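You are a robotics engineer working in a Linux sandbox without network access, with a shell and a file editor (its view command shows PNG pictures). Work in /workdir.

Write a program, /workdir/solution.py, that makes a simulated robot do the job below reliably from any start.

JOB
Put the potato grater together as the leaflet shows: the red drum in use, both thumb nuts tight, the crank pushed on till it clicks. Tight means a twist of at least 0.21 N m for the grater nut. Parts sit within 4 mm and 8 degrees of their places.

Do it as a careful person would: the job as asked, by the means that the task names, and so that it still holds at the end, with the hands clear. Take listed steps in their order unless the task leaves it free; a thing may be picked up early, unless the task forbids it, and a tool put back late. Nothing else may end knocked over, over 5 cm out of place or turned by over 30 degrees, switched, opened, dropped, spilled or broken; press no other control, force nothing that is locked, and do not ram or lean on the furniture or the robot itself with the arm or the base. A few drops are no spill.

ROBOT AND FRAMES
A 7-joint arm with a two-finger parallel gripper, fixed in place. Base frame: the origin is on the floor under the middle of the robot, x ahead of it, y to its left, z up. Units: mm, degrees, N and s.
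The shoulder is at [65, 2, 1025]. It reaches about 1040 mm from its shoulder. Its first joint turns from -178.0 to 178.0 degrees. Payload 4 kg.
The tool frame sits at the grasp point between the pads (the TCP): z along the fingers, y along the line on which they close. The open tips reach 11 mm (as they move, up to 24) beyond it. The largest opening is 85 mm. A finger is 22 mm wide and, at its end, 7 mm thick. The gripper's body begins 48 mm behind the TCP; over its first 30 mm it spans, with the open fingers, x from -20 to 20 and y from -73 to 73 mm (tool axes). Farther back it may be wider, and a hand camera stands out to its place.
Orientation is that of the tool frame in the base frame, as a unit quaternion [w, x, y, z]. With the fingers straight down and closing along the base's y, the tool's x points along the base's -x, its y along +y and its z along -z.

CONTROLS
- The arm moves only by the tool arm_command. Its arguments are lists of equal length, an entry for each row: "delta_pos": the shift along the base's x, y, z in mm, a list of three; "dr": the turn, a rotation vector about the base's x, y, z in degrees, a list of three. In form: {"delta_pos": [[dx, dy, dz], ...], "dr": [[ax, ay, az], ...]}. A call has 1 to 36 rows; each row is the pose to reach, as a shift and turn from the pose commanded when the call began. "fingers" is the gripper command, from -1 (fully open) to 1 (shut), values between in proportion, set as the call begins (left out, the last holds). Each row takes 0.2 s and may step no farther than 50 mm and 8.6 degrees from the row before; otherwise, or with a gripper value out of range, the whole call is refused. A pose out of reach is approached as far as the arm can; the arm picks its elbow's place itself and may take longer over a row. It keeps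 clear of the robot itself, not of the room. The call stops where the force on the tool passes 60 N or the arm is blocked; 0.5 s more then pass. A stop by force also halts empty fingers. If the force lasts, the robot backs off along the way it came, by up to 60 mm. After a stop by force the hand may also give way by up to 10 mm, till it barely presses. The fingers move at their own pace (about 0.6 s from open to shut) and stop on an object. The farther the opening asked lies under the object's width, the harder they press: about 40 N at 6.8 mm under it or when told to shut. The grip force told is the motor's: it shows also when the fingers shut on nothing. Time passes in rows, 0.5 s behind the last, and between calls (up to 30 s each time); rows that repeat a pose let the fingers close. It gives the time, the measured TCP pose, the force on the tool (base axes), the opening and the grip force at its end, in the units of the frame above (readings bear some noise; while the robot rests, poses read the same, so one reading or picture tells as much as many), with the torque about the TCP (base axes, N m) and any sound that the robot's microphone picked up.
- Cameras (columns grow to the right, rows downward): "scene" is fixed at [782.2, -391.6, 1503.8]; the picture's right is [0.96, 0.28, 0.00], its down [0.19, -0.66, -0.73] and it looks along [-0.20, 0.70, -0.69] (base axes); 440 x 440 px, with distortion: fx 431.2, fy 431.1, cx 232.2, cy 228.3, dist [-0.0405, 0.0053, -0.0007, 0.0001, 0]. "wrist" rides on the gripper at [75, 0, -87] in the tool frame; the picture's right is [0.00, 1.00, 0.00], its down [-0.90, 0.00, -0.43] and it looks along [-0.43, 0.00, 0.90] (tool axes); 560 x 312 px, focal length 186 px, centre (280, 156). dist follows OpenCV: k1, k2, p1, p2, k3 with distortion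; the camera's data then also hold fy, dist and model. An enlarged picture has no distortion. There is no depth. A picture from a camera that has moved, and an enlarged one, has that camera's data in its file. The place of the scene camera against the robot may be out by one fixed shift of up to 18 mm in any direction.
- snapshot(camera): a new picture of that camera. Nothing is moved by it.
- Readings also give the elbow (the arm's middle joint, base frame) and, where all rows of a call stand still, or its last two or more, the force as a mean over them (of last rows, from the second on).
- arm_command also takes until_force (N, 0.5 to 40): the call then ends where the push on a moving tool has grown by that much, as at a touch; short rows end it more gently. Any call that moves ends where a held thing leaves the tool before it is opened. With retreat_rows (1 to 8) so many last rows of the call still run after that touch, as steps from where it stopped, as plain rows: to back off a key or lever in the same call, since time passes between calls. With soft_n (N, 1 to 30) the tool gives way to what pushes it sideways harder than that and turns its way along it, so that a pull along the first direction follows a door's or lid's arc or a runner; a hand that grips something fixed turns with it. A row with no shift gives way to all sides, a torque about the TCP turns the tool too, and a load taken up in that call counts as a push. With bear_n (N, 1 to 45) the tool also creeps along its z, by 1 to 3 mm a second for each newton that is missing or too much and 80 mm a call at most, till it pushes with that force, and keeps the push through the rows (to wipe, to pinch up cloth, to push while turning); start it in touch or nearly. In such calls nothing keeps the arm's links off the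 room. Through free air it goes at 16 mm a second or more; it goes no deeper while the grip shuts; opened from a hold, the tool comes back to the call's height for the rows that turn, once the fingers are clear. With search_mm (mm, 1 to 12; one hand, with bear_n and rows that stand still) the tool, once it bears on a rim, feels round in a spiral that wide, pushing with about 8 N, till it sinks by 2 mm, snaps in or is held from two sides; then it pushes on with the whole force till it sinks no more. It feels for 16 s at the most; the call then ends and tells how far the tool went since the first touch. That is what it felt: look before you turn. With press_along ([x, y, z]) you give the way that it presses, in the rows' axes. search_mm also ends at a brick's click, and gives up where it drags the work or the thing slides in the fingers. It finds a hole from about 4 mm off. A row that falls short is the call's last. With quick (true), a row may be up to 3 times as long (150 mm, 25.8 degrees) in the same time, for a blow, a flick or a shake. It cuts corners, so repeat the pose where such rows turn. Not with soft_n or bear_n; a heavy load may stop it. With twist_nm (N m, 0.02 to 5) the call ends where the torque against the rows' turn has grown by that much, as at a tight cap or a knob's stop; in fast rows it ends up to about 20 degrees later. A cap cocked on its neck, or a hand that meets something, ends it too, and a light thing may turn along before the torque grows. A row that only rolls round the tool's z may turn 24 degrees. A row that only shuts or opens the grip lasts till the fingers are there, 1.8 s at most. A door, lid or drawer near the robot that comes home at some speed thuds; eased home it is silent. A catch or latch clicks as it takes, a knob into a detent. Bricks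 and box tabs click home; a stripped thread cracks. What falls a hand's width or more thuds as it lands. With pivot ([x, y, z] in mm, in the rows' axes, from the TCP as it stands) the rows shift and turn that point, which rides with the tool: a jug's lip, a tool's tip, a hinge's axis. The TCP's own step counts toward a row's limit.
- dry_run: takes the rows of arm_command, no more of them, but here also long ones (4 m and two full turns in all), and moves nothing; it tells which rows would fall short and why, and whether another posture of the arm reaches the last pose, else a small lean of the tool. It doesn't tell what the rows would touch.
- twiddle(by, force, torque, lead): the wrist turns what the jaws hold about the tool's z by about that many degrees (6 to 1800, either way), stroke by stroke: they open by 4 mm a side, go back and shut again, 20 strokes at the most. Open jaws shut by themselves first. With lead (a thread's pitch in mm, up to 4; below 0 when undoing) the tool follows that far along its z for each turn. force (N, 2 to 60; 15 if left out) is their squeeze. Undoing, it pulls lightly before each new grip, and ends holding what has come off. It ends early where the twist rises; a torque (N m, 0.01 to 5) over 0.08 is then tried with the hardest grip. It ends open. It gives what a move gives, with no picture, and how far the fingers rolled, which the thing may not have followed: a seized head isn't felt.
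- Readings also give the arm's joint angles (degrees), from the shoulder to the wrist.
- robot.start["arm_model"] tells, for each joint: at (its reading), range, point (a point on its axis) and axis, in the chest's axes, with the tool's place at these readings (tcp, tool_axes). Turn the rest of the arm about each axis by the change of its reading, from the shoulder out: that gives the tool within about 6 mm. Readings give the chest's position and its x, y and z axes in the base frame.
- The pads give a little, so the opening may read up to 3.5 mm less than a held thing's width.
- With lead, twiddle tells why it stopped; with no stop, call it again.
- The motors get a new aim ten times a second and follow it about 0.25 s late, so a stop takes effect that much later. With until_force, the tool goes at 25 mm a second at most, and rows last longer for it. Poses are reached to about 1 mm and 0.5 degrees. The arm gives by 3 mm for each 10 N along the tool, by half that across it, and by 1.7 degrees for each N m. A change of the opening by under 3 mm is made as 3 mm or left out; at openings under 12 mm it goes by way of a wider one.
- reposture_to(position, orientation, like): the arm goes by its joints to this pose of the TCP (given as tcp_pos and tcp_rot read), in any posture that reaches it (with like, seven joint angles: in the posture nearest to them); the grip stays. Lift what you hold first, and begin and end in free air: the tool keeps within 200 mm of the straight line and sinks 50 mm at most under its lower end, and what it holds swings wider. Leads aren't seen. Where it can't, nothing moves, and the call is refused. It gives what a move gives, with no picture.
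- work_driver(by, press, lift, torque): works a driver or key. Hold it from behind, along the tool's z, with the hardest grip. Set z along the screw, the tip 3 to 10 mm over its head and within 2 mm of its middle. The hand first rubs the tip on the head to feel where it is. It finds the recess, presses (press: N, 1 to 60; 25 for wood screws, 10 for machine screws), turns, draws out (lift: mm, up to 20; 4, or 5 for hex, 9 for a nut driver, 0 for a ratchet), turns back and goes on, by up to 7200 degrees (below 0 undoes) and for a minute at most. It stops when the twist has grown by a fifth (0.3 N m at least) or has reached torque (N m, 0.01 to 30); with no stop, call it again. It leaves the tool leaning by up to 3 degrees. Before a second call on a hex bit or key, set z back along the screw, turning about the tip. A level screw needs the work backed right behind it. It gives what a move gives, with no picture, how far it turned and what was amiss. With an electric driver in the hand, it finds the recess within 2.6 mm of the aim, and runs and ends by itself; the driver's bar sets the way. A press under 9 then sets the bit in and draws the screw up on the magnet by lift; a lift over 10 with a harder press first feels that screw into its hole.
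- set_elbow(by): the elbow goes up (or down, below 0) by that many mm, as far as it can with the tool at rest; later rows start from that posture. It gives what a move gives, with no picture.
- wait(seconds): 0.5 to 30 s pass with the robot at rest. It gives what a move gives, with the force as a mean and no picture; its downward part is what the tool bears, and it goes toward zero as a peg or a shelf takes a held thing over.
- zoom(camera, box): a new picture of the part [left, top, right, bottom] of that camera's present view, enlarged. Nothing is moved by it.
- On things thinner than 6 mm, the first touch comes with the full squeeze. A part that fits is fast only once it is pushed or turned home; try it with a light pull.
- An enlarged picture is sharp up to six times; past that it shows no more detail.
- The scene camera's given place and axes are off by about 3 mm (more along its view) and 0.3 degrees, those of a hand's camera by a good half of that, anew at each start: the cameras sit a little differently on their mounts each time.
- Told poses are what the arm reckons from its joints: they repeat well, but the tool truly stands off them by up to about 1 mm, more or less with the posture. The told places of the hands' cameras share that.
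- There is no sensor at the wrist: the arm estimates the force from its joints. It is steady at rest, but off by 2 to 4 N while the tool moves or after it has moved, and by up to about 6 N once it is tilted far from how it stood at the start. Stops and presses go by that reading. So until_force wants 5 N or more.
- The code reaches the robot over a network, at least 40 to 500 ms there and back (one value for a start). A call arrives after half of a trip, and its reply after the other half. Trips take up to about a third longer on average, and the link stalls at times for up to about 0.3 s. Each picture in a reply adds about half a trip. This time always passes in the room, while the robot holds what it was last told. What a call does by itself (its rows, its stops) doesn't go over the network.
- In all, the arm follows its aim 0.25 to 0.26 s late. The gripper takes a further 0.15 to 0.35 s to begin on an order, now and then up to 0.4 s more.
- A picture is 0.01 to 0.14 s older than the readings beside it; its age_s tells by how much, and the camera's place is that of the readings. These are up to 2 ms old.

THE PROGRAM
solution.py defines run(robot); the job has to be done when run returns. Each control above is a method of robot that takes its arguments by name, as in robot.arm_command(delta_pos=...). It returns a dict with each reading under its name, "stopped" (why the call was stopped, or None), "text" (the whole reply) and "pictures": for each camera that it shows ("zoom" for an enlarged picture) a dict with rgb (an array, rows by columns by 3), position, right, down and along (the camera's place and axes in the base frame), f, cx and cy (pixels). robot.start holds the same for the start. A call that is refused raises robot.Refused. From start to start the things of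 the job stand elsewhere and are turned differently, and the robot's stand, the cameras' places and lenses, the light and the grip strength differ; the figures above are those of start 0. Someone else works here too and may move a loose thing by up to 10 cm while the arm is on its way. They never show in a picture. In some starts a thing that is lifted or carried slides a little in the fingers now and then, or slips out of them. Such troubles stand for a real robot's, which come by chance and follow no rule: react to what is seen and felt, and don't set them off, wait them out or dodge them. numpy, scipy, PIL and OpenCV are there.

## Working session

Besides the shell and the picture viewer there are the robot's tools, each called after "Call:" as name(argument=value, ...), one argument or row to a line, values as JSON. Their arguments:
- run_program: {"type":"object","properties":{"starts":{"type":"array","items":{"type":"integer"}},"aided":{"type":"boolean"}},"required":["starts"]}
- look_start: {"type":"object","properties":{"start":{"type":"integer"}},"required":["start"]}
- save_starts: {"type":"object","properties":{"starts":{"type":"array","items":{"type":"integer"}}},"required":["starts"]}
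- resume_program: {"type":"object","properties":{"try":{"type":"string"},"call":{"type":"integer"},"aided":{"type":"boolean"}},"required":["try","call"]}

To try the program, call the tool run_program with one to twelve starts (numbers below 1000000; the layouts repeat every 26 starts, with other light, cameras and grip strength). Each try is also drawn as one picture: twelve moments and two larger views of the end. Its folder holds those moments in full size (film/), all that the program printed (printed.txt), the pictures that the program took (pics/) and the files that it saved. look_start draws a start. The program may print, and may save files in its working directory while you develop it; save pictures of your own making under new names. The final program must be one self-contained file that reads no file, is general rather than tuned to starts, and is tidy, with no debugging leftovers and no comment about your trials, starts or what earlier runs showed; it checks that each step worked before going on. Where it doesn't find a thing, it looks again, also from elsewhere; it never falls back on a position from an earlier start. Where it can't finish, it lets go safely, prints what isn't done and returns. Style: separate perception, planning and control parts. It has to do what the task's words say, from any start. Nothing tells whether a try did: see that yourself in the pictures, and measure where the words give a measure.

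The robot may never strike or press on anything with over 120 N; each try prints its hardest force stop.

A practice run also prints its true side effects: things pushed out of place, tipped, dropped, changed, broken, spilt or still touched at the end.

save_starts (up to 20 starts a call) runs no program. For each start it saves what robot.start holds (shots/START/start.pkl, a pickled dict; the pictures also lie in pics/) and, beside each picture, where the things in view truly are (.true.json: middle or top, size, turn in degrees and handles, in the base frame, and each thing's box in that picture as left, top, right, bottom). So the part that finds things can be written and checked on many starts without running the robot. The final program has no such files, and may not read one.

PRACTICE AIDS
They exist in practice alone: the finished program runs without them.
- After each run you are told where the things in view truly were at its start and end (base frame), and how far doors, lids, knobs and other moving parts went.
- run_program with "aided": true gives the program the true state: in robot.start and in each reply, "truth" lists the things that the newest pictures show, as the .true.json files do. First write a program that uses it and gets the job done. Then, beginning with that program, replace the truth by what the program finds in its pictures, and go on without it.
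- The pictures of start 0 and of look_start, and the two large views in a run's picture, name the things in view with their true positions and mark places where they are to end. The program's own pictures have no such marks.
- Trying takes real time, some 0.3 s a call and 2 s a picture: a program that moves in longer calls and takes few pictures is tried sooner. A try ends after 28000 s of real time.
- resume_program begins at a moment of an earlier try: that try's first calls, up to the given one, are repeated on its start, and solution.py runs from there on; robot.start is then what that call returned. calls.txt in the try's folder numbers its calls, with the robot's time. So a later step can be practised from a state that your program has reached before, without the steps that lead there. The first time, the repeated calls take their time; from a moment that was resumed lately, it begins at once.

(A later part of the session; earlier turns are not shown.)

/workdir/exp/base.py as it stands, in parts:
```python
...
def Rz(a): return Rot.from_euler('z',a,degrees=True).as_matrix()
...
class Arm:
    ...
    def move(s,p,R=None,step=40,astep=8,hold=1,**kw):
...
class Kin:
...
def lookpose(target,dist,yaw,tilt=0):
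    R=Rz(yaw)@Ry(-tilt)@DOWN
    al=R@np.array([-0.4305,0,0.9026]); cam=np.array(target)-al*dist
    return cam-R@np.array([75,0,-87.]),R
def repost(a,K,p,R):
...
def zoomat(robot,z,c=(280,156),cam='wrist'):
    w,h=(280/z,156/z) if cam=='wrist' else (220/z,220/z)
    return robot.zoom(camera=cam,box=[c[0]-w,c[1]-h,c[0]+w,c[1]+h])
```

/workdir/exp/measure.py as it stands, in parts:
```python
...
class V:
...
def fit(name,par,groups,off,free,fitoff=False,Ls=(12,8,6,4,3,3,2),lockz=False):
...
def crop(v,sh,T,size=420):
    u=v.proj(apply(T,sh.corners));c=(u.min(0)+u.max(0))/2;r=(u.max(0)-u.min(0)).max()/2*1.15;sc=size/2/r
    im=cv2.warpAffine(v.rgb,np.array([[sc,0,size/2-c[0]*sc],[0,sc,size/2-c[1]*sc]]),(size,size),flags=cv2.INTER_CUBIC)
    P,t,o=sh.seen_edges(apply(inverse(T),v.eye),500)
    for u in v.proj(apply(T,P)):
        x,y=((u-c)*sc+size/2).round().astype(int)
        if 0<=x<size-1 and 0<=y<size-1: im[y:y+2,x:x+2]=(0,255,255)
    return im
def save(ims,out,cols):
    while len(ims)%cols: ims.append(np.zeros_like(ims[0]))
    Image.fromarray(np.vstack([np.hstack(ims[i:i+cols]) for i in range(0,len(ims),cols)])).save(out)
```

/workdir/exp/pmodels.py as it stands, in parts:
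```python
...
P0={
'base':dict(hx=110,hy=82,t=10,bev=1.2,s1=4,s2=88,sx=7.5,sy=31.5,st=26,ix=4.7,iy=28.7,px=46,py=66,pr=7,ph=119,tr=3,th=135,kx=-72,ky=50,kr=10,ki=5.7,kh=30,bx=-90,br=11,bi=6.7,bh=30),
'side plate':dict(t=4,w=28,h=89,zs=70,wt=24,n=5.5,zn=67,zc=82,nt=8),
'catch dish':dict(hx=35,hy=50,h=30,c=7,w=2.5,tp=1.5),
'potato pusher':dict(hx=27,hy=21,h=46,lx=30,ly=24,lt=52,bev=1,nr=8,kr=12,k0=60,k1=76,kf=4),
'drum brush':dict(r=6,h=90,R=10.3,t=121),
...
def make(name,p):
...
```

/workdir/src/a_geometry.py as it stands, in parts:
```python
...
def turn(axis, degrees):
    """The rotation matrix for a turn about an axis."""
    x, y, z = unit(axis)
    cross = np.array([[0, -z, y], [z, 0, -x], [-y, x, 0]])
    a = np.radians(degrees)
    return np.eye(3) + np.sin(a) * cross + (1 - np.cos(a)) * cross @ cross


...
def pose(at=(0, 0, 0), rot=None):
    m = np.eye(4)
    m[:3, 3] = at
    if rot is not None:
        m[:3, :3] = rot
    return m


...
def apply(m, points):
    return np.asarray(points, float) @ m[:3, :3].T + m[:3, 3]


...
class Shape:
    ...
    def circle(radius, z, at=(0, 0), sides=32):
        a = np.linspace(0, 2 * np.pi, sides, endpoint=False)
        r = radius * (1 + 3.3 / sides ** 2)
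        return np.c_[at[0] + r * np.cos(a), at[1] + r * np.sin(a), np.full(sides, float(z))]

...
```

View /workdir/tmp/a.png

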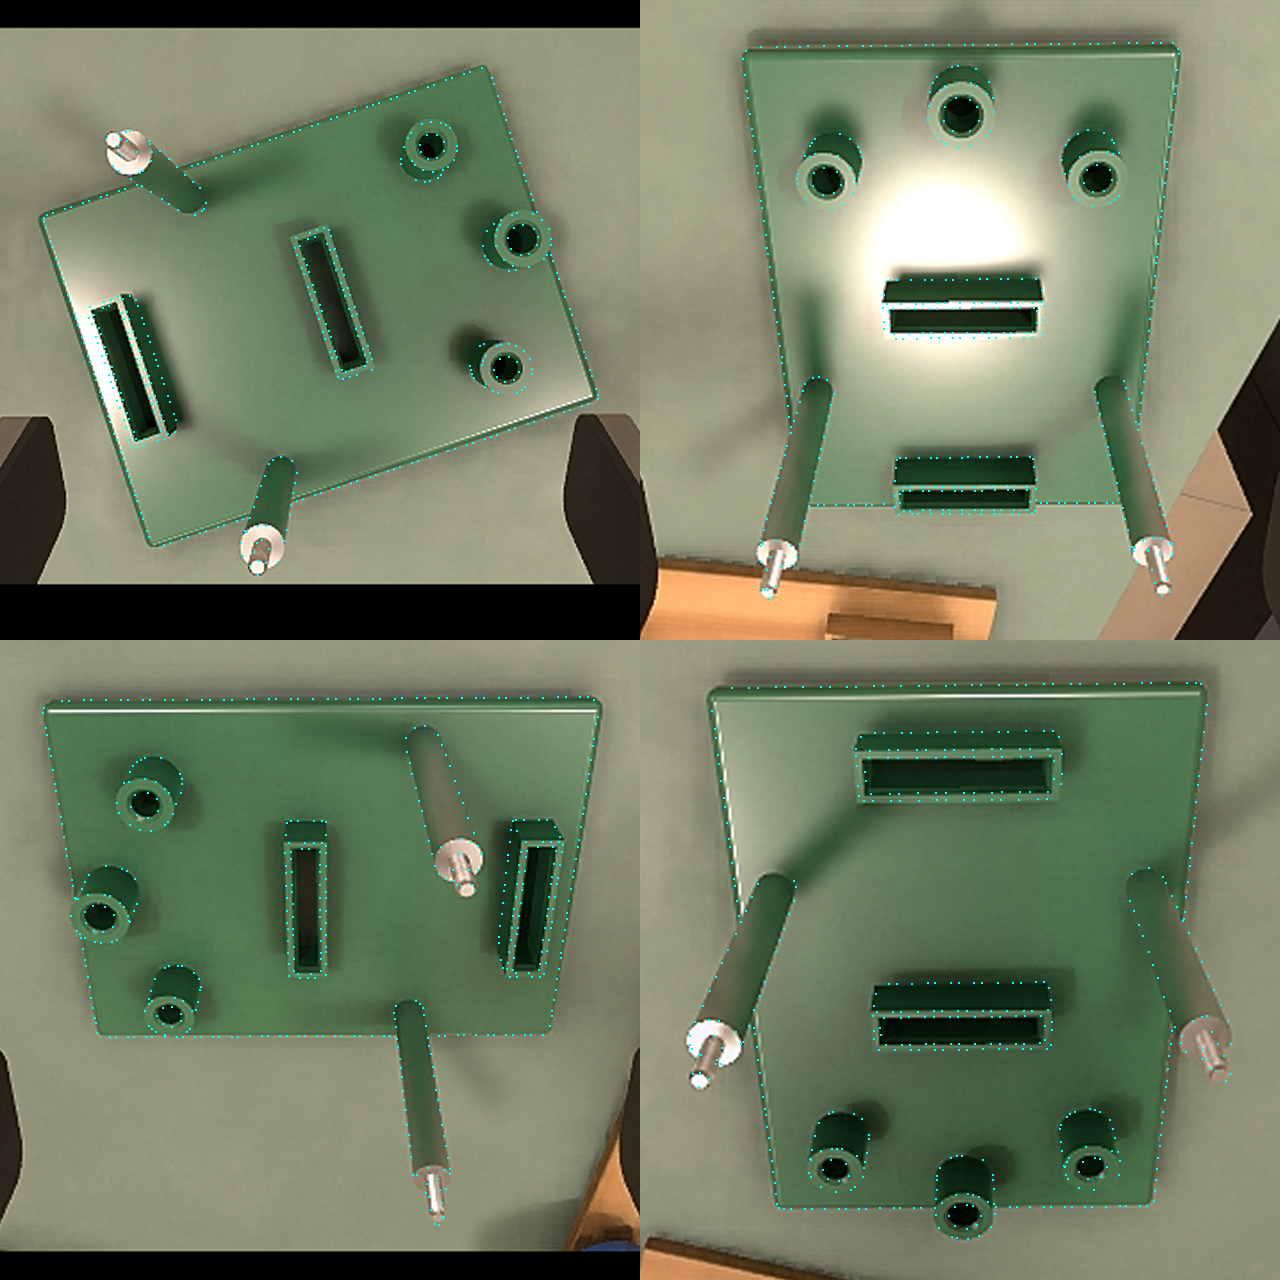

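```bash
cd /workdir; export OMP_NUM_THREADS=1 OPENBLAS_NUM_THREADS=1
cat > exp/m2.py <<'EOF'
exec(open('/workdir/exp/measure.py').read())
D=pickle.load(open('tmp/data1.pkl','rb'));Vs=[V(d[1]) for d in D]
par=dict(P0['base']);par.update(s1=-6,s2=88,st=31,px=41,py=66,kx=-68,ky=50,bx=-92,kh=35,bh=35,ph=117,th=135,t=12,sx=8,sy=32.3,ix=5.3,iy=29.5,kr=10.8,br=12,bev=1.5,tr=2.7)
g=[[pose((384.8,-168.3,740),turn(Z,108)),Vs[:5]]]
off=fit('base',par,g,np.array([1.8,1.3,-2,.3,-.3,.4]),[],True,(4,3,2),lockz=True)
off=fit('base',par,g,off,[k for k in par if k not in('py','th','bev')],True,(3,3,2,2,2),lockz=True)
pickle.dump(off,open('tmp/off1.pkl','wb'))
ims=[]
def do(name,T,idx,fix=(),Ls=(14,10,8,6,4,3,3,2),lockz=True,**kw):
    par=dict(P0[name]);par.update(kw);g=[[T,[Vs[i] for i in idx]]]
    fit(name,par,g,off,[],False,(14,10,8,6),lockz=lockz)
    fit(name,par,g,off,[k for k in par if k not in fix],False,Ls,lockz=lockz)
    sh=make(name,par)
    for i in idx[:3]: ims.append(crop(Vs[i],sh,g[0][0],400))
    while len(ims)%3: ims.append(ims[0]*0)
do('side plate',pose((352,94,750),turn(Z,-80)),[5,6,7],fix=('w','t'))
do('catch dish',pose((345,190,750),turn(Z,-80)),[8,9,10])
do('potato pusher',pose((465,186,750),turn(Z,-96)),[11,12,13],fix=('bev',))
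do('drum brush',pose((482,107,750)),[14,15,17,19])
save(ims,'tmp/a.png',3);ims=[]
R=np.array([[1,0,0],[0,0,-1],[0,1,0.]])
do('drum',pose((328,-430+68,778),R),[20,21,23,22],lockz=False,fix=('b','z5'),z0=19,z1=27,z2=88,z3=96,z4=122)
do('grater crank',pose((431-25.5,-429+29,761.5),R),[24,25,26],lockz=False,fix=('h1',))
do('feed chute',pose((571,-514,750),turn(Z,162)),[27,28])
save(ims,'tmp/b.png',3)
EOF
time python3 exp/m2.py
```

```text
base med res 0.53 off [-0.09  1.43 -2.72  0.35 -0.01  0.1 ] [([384.7, -168.2, 740.0], [0.0, -0.0, 108.4])]
{'hx': 110.0, 'hy': 82.0, 't': 12.0, 'bev': 1.5, 's1': -6.0, 's2': 88.0, 'sx': 8.0, 'sy': 32.3, 'st': 31.0, 'ix': 5.3, 'iy': 29.5, 'px': 41.0, 'py': 66.0, 'pr': 7.0, 'ph': 117.0, 'tr': 2.7, 'th': 135.0, 'kx': -68.0, 'ky': 50.0, 'kr': 10.8, 'ki': 5.7, 'kh': 35.0, 'bx': -92.0, 'br': 12.0, 'bi': 6.7, 'bh': 35.0}
base med res 0.27 off [ 1.57 -0.19 -1.38  0.02 -0.28  0.52] [([384.6, -168.2, 740.0], [0.0, -0.0, 107.9])]
{'hx': 108.28, 'hy': 81.3, 't': 13.91, 'bev': 1.5, 's1': -6.48, 's2': 87.56, 'sx': 8.46, 'sy': 32.44, 'st': 34.09, 'ix': 5.7, 'iy': 29.85, 'px': 40.48, 'py': 66.0, 'pr': 6.93, 'ph': 116.99, 'tr': 2.02, 'th': 135.0, 'kx': -67.52, 'ky': 50.02, 'kr': 10.94, 'ki': 5.3, 'kh': 36.94, 'bx': -91.58, 'br': 12.04, 'bi': 6.37, 'bh': 36.88}
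side plate med res 0.58 off [ 1.57 -0.19 -1.38  0.02 -0.28  0.52] [([351.0, 94.3, 750.0], [0.0, 0.0, -80.6])]
{'t': 4.0, 'w': 28.0, 'h': 89.0, 'zs': 70.0, 'wt': 24.0, 'n': 5.5, 'zn': 67.0, 'zc': 82.0, 'nt': 8.0}
side plate med res 0.19 off [ 1.57 -0.19 -1.38  0.02 -0.28  0.52] [([351.0, 94.2, 750.0], [0.0, 0.0, -80.2])]
{'t': 4.0, 'w': 28.0, 'h': 89.23, 'zs': 65.56, 'wt': 22.06, 'n': 5.56, 'zn': 66.39, 'zc': 85.62, 'nt': 7.96}
catch dish med res 0.82 off [ 1.57 -0.19 -1.38  0.02 -0.28  0.52] [([345.0, 189.1, 750.0], [-0.0, -0.0, -80.3])]
{'hx': 35.0, 'hy': 50.0, 'h': 30.0, 'c': 7.0, 'w': 2.5, 'tp': 1.5}
catch dish med res 0.27 off [ 1.57 -0.19 -1.38  0.02 -0.28  0.52] [([344.7, 189.1, 750.0], [0.0, 0.0, -80.3])]
{'hx': 34.84, 'hy': 49.91, 'h': 29.48, 'c': 7.22, 'w': 0.01, 'tp': 1.04}
potato pusher med res 1.54 off [ 1.57 -0.19 -1.38  0.02 -0.28  0.52] [([464.4, 185.9, 750.0], [-0.0, -0.0, -96.2])]
{'hx': 27.0, 'hy': 21.0, 'h': 46.0, 'lx': 30.0, 'ly': 24.0, 'lt': 52.0, 'bev': 1.0, 'nr': 8.0, 'kr': 12.0, 'k0': 60.0, 'k1': 76.0, 'kf': 4.0}
potato pusher med res 0.37 off [ 1.57 -0.19 -1.38  0.02 -0.28  0.52] [([464.5, 186.0, 750.0], [0.0, -0.0, -96.6])]
{'hx': 26.13, 'hy': 19.94, 'h': 45.88, 'lx': 29.53, 'ly': 23.95, 'lt': 51.4, 'bev': 1.0, 'nr': 10.85, 'kr': 14.82, 'k0': 62.61, 'k1': 74.99, 'kf': 1.89}
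drum brush med res 1.03 off [ 1.57 -0.19 -1.38  0.02 -0.28  0.52] [([481.1, 107.0, 750.0], [-0.0, -0.0, 12.7])]
{'r': 6.0, 'h': 90.0, 'R': 10.3, 't': 121.0}
drum brush med res 0.45 off [ 1.57 -0.19 -1.38  0.02 -0.28  0.52] [([481.2, 107.0, 750.0], [-0.0, 0.0, 96.7])]
{'r': 5.89, 'h': 90.55, 'R': 11.11, 't': 118.5}
drum med res 1.23 off [ 1.57 -0.19 -1.38  0.02 -0.28  0.52] [([328.3, -362.8, 778.4], [93.1, -0.1, -0.2])]
{'R': 28.0, 'r': 27.3, 's': 5.0, 'z0': 19.0, 'z1': 27.0, 'z2': 88.0, 'z3': 96.0, 'z4': 122.0, 'z5': 136.0, 'q': 4.0, 'b': 1.0}
drum med res 0.5 off [ 1.57 -0.19 -1.38  0.02 -0.28  0.52] [([328.3, -361.3, 778.1], [90.1, 2.8, -3.4])]
{'R': 27.16, 'r': 27.3, 's': 5.03, 'z0': 21.9, 'z1': 29.47, 'z2': 86.48, 'z3': 93.96, 'z4': 122.07, 'z5': 136.0, 'q': 3.43, 'b': 1.0}
grater crank med res 1.26 off [ 1.57 -0.19 -1.38  0.02 -0.28  0.52] [([404.8, -397.3, 762.5], [93.4, -1.2, 0.6])]
{'R': 11.5, 'h': 22.0, 'bore': 4.3, 'a0': 16.0, 'a1': 21.5, 'aw': 7.0, 'al': 62.0, 'hx': 52.0, 'hr': 11.0, 'h1': 58.0, 'hc': 3.0}
grater crank med res 0.4 off [ 1.57 -0.19 -1.38  0.02 -0.28  0.52] [([404.6, -399.0, 762.4], [91.8, 0.1, -0.4])]
{'R': 10.93, 'h': 19.93, 'bore': 3.73, 'a0': 14.64, 'a1': 19.92, 'aw': 6.45, 'al': 59.58, 'hx': 52.03, 'hr': 10.99, 'h1': 58.0, 'hc': 3.03}
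feed chute med res 1.4 off [ 1.57 -0.19 -1.38  0.02 -0.28  0.52] [([570.9, -513.0, 750.0], [0.0, -0.0, 162.0])]
{'hx': 31.0, 'hy': 25.0, 'w': 2.5, 'h': 48.0, 't': 4.0, 'ax': 56.0, 'aw': 12.0, 'by': 80.0, 'bw': 14.0, 'py': 66.0, 'pr': 4.0}
feed chute med res 0.33 off [ 1.57 -0.19 -1.38  0.02 -0.28  0.52] [([570.6, -513.1, 750.0], [0.0, -0.0, 161.9])]
{'hx': 30.05, 'hy': 24.02, 'w': 0.61, 'h': 48.34, 't': 4.54, 'ax': 55.93, 'aw': 11.93, 'by': 79.96, 'bw': 13.87, 'py': 65.96, 'pr': 3.93}
real	0m23.342s
user	0m22.863s
sys	0m0.488s
```

View /workdir/tmp/a.png

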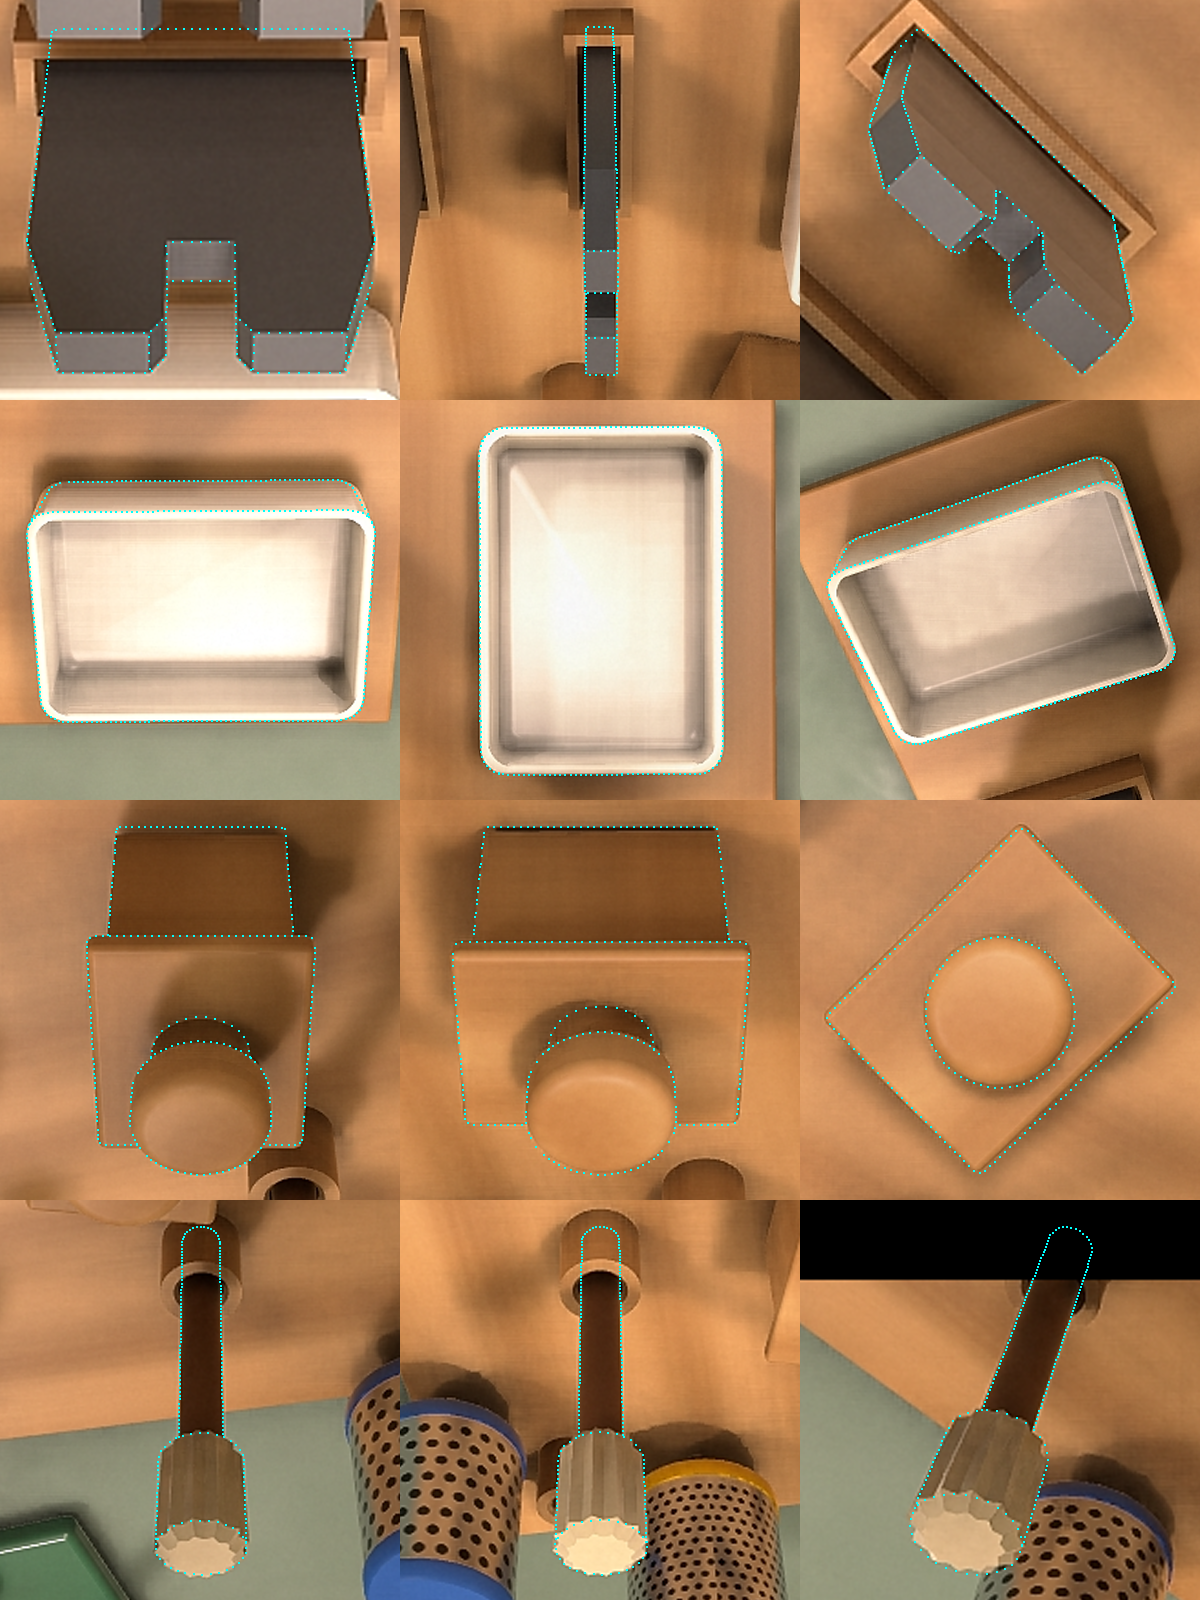

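View /workdir/tmp/b.png

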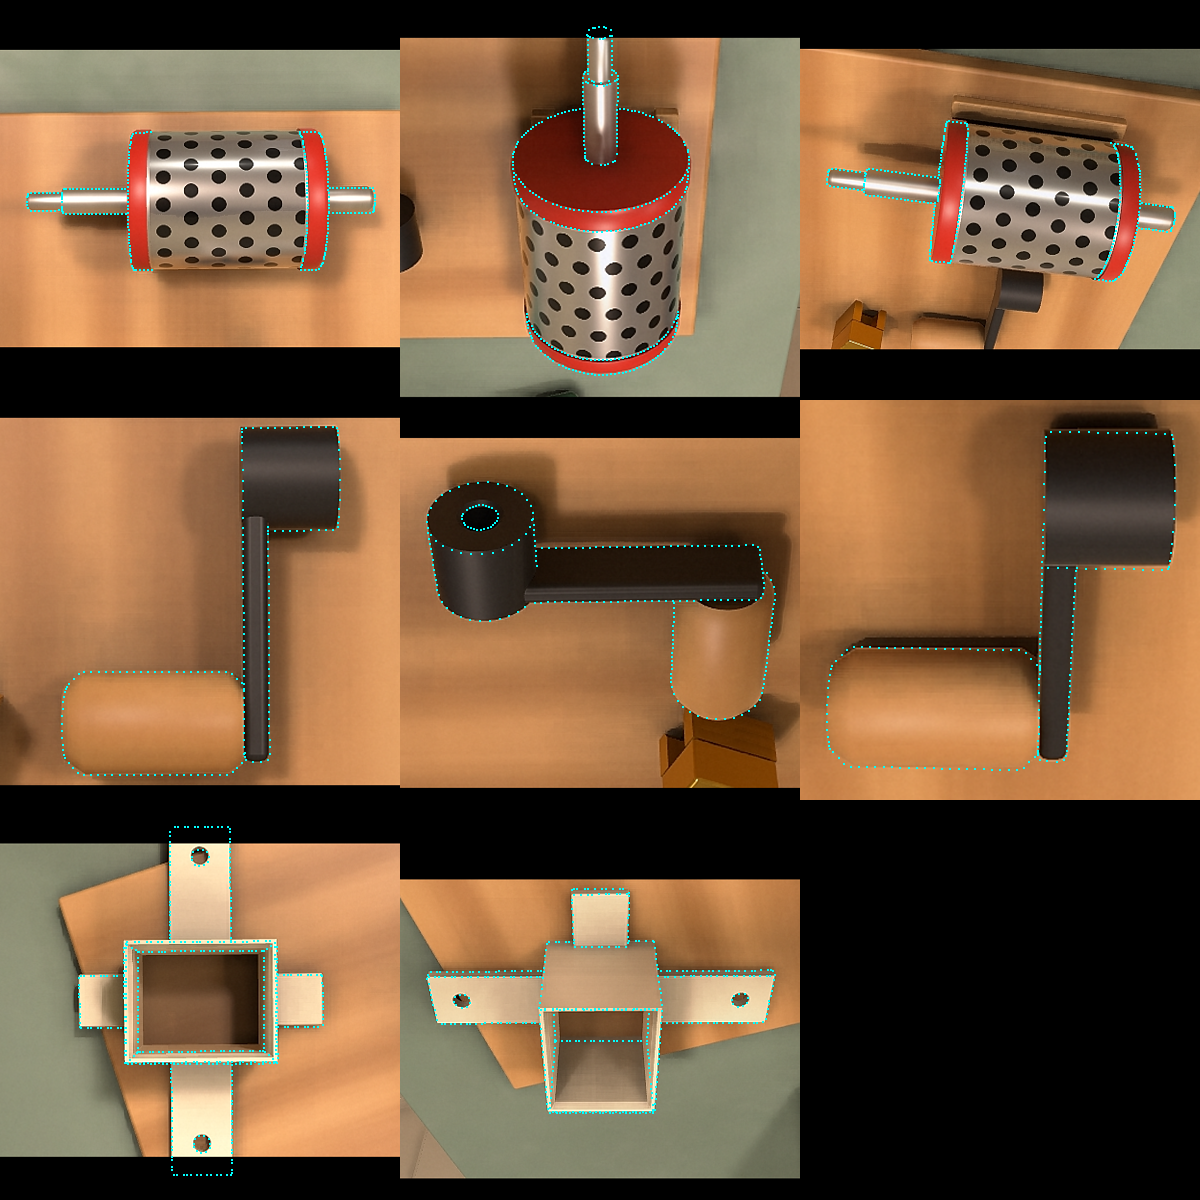

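```bash
cd /workdir; cat exp/base.py > solution.py; cat >> solution.py <<'EOF'
def proj(pic,P):
    d=np.array(P)-pic['position']; return np.array([d@pic['right'],d@pic['down']])/(d@pic['along'])*pic['f']+[pic['cx'],pic['cy']]
def run(robot):
    a=Arm(robot);K=Kin(robot.start)
    T={}
    for t in robot.start['truth']: T.setdefault(t['name'],[]).append(t)
    sc=robot.start['pictures']['scene']
    data=[]
    # gripper seen square-on from the scene camera
    P=np.array([520,-60,1100.]);v=P-sc['position'];v/=np.linalg.norm(v)
    up=np.cross(np.cross(v,[0,0,1]),v);up/=np.linalg.norm(up)
    print(v,up)
    for ang in (0,90):
        R=np.array([v,np.cross(-up,v),-up]).T@Rz(ang)
        p=P-up*70
        if not repost(a,K,p,R): continue
        for f in (-1,1) if ang==0 else (-1,):
            a.move(p,R,hold=5,fingers=f)
            r=zoomat(robot,1.9,proj(sc,P+up*20),'scene'); data.append(('grip',r['pictures']['zoom'],p,R,a.last['width']))
    def shot(name,tg,dist,yaw,tilt,zs):
        p,R=lookpose(tg,dist,yaw,tilt)
        if not repost(a,K,p,R): return
        for z in zs:
            r=zoomat(robot,z); data.append((name,r['pictures']['zoom'],a.last['tcp_pos'],a.last['tcp_rot']))
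    t=T['bearing block'];t.sort(key=lambda t:t['centre'][0]);print(t)
    for yaw,tilt in ((-33,35),(57,25),(10,-10),(-100,20)): shot('block',np.array(t[0]['centre']),200,yaw,tilt,[6])
    for yaw,tilt in ((10,35),(-80,25),(-40,10)): shot('block',np.array(t[1]['centre']),200,yaw,tilt,[6])
    t=T['grater nut'];t.sort(key=lambda t:t['centre'][0])
    for yaw,tilt in ((0,45),(-30,35),(20,30)): shot('nut',np.array(t[0]['centre']),200,yaw,tilt,[6])
    for yaw,tilt in ((0,0),(50,0)): shot('board',np.array([720,-10,750]),420,yaw,tilt,[1.7])
    for yaw,tilt in ((40,0),(130,-10),(-40,0)): shot('board',np.array([300,400,750]),420,yaw,tilt,[1.7])
    for yaw,tilt in ((40,10),(80,0),(0,10)): shot('leaflet',np.array([730,400,850]),480,yaw,tilt,[1.3])
    print(robot.snapshot(camera='wrist')['truth'])
    pickle.dump(data,open('data.pkl','wb'))
EOF
```

```text
(no output)
```

Call:
run_program(
  starts=[12],
  aided=true,
)

```text
start 12: the program ran to its end; ended at 148 s after 39 calls; force stops 0; side effects: none; picture: runs/005_start12/film.png
truly, at the start (base frame, mm): grater base middle [515.0, 180.0, 807.0], turned -158.0 degrees; side plate middle [218.0, 312.0, 794.0], turned -50.0 degrees; bearing block middle [645.0, -195.0, 749.0], turned 57.0 degrees; fine drum middle [201.0, 490.0, 777.0], turned 74.0 degrees; side plate middle [257.0, 266.0, 794.0], turned -50.0 degrees; bearing block middle [774.0, -148.0, 749.0], turned 10.0 degrees; medium drum middle [341.0, 474.0, 778.0], turned 59.0 degrees; catch dish middle [184.0, 402.0, 765.0], turned -156.0 degrees; coarse drum middle [609.0, -67.0, 778.0], turned -133.0 degrees; feed chute middle [766.0, 103.0, 774.0], turned 47.0 degrees; potato pusher middle [348.0, 305.0, 788.0], turned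 25.0 degrees; drum brush middle [324.0, 388.0, 810.0], turned -50.0 degrees; grater nut middle [845.0, -16.0, 759.0], turned 147.0 degrees; grater nut middle [877.0, 32.0, 759.0], turned 7.0 degrees; grater crank middle [678.0, 9.0, 761.0], turned 47.0 degrees
truly, at the end (base frame, mm): grater base middle [515.0, 180.0, 807.0], turned -158.0 degrees; side plate middle [218.0, 312.0, 794.0], turned -50.0 degrees; bearing block middle [645.0, -200.0, 749.0], turned 62.0 degrees; fine drum middle [201.0, 490.0, 777.0], turned 74.0 degrees; side plate middle [257.0, 266.0, 794.0], turned -50.0 degrees; bearing block middle [774.0, -148.0, 749.0], turned 10.0 degrees; medium drum middle [341.0, 474.0, 778.0], turned 59.0 degrees; catch dish middle [184.0, 402.0, 765.0], turned -156.0 degrees; coarse drum middle [633.0, -158.0, 768.0], turned -96.0 degrees; feed chute middle [831.0, 166.0, 774.0], turned 48.0 degrees; potato pusher middle [348.0, 305.0, 788.0], turned 25.0 degrees; drum brush middle [324.0, 388.0, 810.0], turned -50.0 degrees; grater nut middle [911.0, 47.0, 759.0], turned 147.0 degrees; grater nut middle [942.0, 96.0, 759.0], turned 8.0 degrees; grater crank middle [743.0, 71.0, 761.0], turned 48.0 degrees; potato grater leaflet middle [836.0, 371.0, 873.0], turned -41.0 degrees
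8.] [  27.   36.    2.   35.   -3.  100. -167.] [27.7, 35.3, 3.4, 35.2, -4.5, 99.7, -166.1] [-0.4 -0.2  0.2] None 7.8 147.7
no ik [ 707.14095389  270.35990739 1196.248     ]
no ik [ 540.23457317  400.         1168.12866876]
[{'name': 'grater base', 'centre': [515.0, 180.0, 807.0], 'size': [220.0, 164.0, 135.0], 'yaw': -158.0, 'tilt': 0, 'foot_top_z': [740.0, 875.0]}, {'name': 'side plate', 'centre': [218.0, 312.0, 794.0], 'size': [8.0, 56.0, 89.0], 'yaw': -50.0, 'tilt': 0, 'foot_top_z': [750.0, 839.0]}, {'name': 'bearing block', 'centre': [645.0, -200.0, 749.0], 'size': [18.0, 24.0, 25.0], 'yaw': 62.0, 'tilt': 90, 'foot_top_z': [740.0, 758.0]}, {'name': 'fine drum', 'centre': [201.0, 490.0, 777.0], 'size': [56.0, 56.0, 136.0], 'yaw': 74.0, 'tilt': 92, 'foot_top_z': [737.0, 816.0]}, {'name': 'side plate', 'centre': [257.0, 266.0, 794.0], 'size': [8.0, 56.0, 89.0], 'yaw': -50.0, 'tilt': 0, 'foot_top_z': [750.0, 839.0]}, {'name': 'bearing block', 'centre': [774.0, -148.0, 749.0], 'size': [18.0, 24.0, 25.0], 'yaw': 10.0, 'tilt': 90, 'foot_top_z': [740.0, 758.0]}, {'name': 'medium drum', 'centre': [341.0, 474.0, 778.0], 'size': [56.0, 56.0, 136.0], 'yaw': 59.0, 'tilt': 90, 'foot_top_z': [747.0, 809.0]}, {'name': 'catch dish', 'centre': [184.0, 402.0, 765.0], 'size': [70.0, 100.0, 30.0], 'yaw': -156.0, 'tilt': 0, 'foot_top_z': [750.0, 780.0]}, {'name': 'coarse drum', 'centre': [633.0, -158.0, 768.0], 'size': [56.0, 56.0, 136.0], 'yaw': -96.0, 'tilt': 90, 'foot_top_z': [733.0, 803.0]}, {'name': 'feed chute', 'centre': [831.0, 166.0, 774.0], 'size': [112.0, 160.0, 48.0], 'yaw': 48.0, 'tilt': 0, 'foot_top_z': [750.0, 798.0]}, {'name': 'potato pusher', 'centre': [348.0, 305.0, 788.0], 'size': [60.0, 48.0, 76.0], 'yaw': 25.0, 'tilt': 0, 'foot_top_z': [750.0, 826.0]}, {'name': 'drum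 brush', 'centre': [324.0, 388.0, 810.0], 'size': [22.0, 22.0, 121.0], 'yaw': -50.0, 'tilt': 0, 'foot_top_z': [750.0, 871.0]}, {'name': 'grater nut', 'centre': [911.0, 47.0, 759.0], 'size': [28.0, 28.0, 18.0], 'yaw': 147.0, 'tilt': 0, 'foot_top_z': [750.0, 768.0]}, {'name': 'grater nut', 'centre': [942.0, 96.0, 759.0], 'size': [28.0, 28.0, 18.0], 'yaw': 8.0, 'tilt': 0, 'foot_top_z': [750.0, 768.0]}, {'name': 'grater crank', 'centre': [743.0, 71.0, 761.0], 'size': [74.0, 23.0, 58.0], 'yaw': 48.0, 'tilt': 90, 'foot_top_z': [750.0, 773.0]}, {'name': 'potato grater leaflet', 'centre': [836.0, 371.0, 873.0], 'size': [420.0, 193.0, 265.0], 'yaw': -41.0, 'tilt': 0, 'foot_top_z': [740.0, 1005.0]}]
```

```bash
cd /workdir; d=$(ls -d runs/* | tail -1); cp $d/data.pkl tmp/data12.pkl; grep -o "'name': '[a-z ]*\(leaflet\|board\)[^}]*" $d/printed.txt; grep -h -o '"name": "[a-z ]*\(leaflet\|board\)[^}]*' shots/*/pics/*.true.json; python3 - <<'EOF'
exec(open('/workdir/exp/measure.py').read())
D=pickle.load(open('tmp/data12.pkl','rb'))
ims=[]
for d in D:
    if d[0]!='grip': continue
    v=V(d[1]);T=pose(d[2],d[3]);ax=1 if len(ims)<2 else 0
    g=np.meshgrid(np.arange(-120,120,.4),np.arange(-260,40,.4));P=np.zeros(g[0].shape+(3,));P[...,ax]=g[0];P[...,2]=g[1]
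    u=v.proj(apply(T,P.reshape(-1,3))).reshape(g[0].shape+(2,)).astype(np.float32)
    im=cv2.remap((255*(v.rgb/255)**.55).astype(np.uint8),u[...,0],u[...,1],cv2.INTER_CUBIC)
    for x in range(-120,120,20):
        for z in range(-260,40,20): cv2.circle(im,(int((x+120)/.4),int((z+260)/.4)),2,(255,0,0) if x and z else (255,255,0),-1)
    ims.append(im);print(d[4])
save(ims,'tmp/a.png',3)
ims=[]
for i,d in enumerate(D):
    if d[0]!='grip':
        im=d[1]['rgb'].copy();cv2.putText(im,str(i),(4,20),0,.7,(255,255,0),2);ims.append(im)
save(ims,'tmp/b.png',3)
EOF
```

```text
'name': 'potato grater leaflet', 'centre': [836.0, 371.0, 873.0], 'size': [420.0, 193.0, 265.0], 'yaw': -41.0, 'tilt': 0, 'foot_top_z': [740.0, 1005.0]
"name": "parts board", "centre": [455.0, -460.0, 747.0], "size": [240.0, 330.0, 15.0], "yaw": -90.0, "tilt": 0, "foot_top_z": [740.0, 755.0], "box": [245, 134, 389, 231]
"name": "parts board", "centre": [455.0, -460.0, 747.0], "size": [240.0, 330.0, 15.0], "yaw": -90.0, "tilt": 0, "foot_top_z": [740.0, 755.0], "box": [202, 128, 323, 246]
"name": "parts board", "centre": [453.0, -466.0, 747.0], "size": [240.0, 330.0, 15.0], "yaw": -86.0, "tilt": 0, "foot_top_z": [740.0, 755.0], "box": [203, 267, 351, 377]
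"name": "parts board", "centre": [453.0, -466.0, 747.0], "size": [240.0, 330.0, 15.0], "yaw": -86.0, "tilt": 0, "foot_top_z": [740.0, 755.0], "box": [118, 28, 284, 205]
"name": "parts board", "centre": [455.0, -497.0, 747.0], "size": [240.0, 330.0, 15.0], "yaw": -91.0, "tilt": 0, "foot_top_z": [740.0, 755.0], "box": [191, 256, 384, 406]
"name": "parts board", "centre": [455.0, -497.0, 747.0], "size": [240.0, 330.0, 15.0], "yaw": -91.0, "tilt": 0, "foot_top_z": [740.0, 755.0], "box": [128, 36, 259, 183]
"name": "potato grater leaflet", "centre": [721.0, -170.0, 873.0], "size": [420.0, 193.0, 265.0], "yaw": -90.0, "tilt": 0, "foot_top_z": [740.0, 1005.0], "box": [255, 84, 416, 256]
"name": "potato grater leaflet", "centre": [721.0, -170.0, 873.0], "size": [420.0, 193.0, 265.0], "yaw": -90.0, "tilt": 0, "foot_top_z": [740.0, 1005.0], "box": [129, 181, 368, 312]
"name": "parts board", "centre": [455.0, -410.0, 747.0], "size": [240.0, 330.0, 15.0], "yaw": -90.0, "tilt": 0, "foot_top_z": [740.0, 755.0], "box": [203, 250, 411, 430]
"name": "parts board", "centre": [455.0, -410.0, 747.0], "size": [240.0, 330.0, 15.0], "yaw": -90.0, "tilt": 0, "foot_top_z": [740.0, 755.0], "box": [162, 31, 322, 206]
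"name": "socket board", "centre": [452.0, 92.0, 757.0], "size": [240.0, 330.0, 34.0], "yaw": -90.0, "tilt": 0, "foot_top_z": [740.0, 774.0], "box": [108, 145, 245, 220]
"name": "socket board", "centre": [452.0, 92.0, 757.0], "size": [240.0, 330.0, 34.0], "yaw": -90.0, "tilt": 0, "foot_top_z": [740.0, 774.0], "box": [310, 13, 447, 178]
"name": "parts board", "centre": [653.0, 74.0, 747.0], "size": [240.0, 330.0, 15.0], "yaw": -49.0, "tilt": 0, "foot_top_z": [740.0, 755.0], "box": [217, 149, 368, 230]
"name": "parts board", "centre": [653.0, 74.0, 747.0], "size": [240.0, 330.0, 15.0], "yaw": -49.0, "tilt": 0, "foot_top_z": [740.0, 755.0], "box": [232, 103, 387, 243]
"name": "parts board", "centre": [716.0, 3.0, 747.0], "size": [240.0, 330.0, 15.0], "yaw": -48.0, "tilt": 0, "foot_top_z": [740.0, 755.0], "box": [193, 129, 339, 209]
"name": "parts board", "centre": [716.0, 3.0, 747.0], "size": [240.0, 330.0, 15.0], "yaw": -48.0, "tilt": 0, "foot_top_z": [740.0, 755.0], "box": [262, 105, 423, 249]
"name": "socket board", "centre": [292.0, 500.0, 757.0], "size": [240.0, 330.0, 34.0], "yaw": -37.0, "tilt": 0, "foot_top_z": [740.0, 774.0], "box": [88, 139, 221, 232]
"name": "socket board", "centre": [292.0, 500.0, 757.0], "size": [240.0, 330.0, 34.0], "yaw": -37.0, "tilt": 0, "foot_top_z": [740.0, 774.0], "box": [242, 0, 460, 198]
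"name": "parts board", "centre": [708.0, 70.0, 747.0], "size": [240.0, 330.0, 15.0], "yaw": -42.0, "tilt": 0, "foot_top_z": [740.0, 755.0], "box": [223, 133, 358, 206]
"name": "parts board", "centre": [708.0, 70.0, 747.0], "size": [240.0, 330.0, 15.0], "yaw": -42.0, "tilt": 0, "foot_top_z": [740.0, 755.0], "box": [145, 107, 332, 258]
"name": "parts board", "centre": [405.0, -410.0, 747.0], "size": [240.0, 330.0, 15.0], "yaw": -90.0, "tilt": 0, "foot_top_z": [740.0, 755.0], "box": [150, 290, 304, 414]
"name": "parts board", "centre": [405.0, -410.0, 747.0], "size": [240.0, 330.0, 15.0], "yaw": -90.0, "tilt": 0, "foot_top_z": [740.0, 755.0], "box": [211, 96, 323, 216]
85.3
0.0
85.3
```

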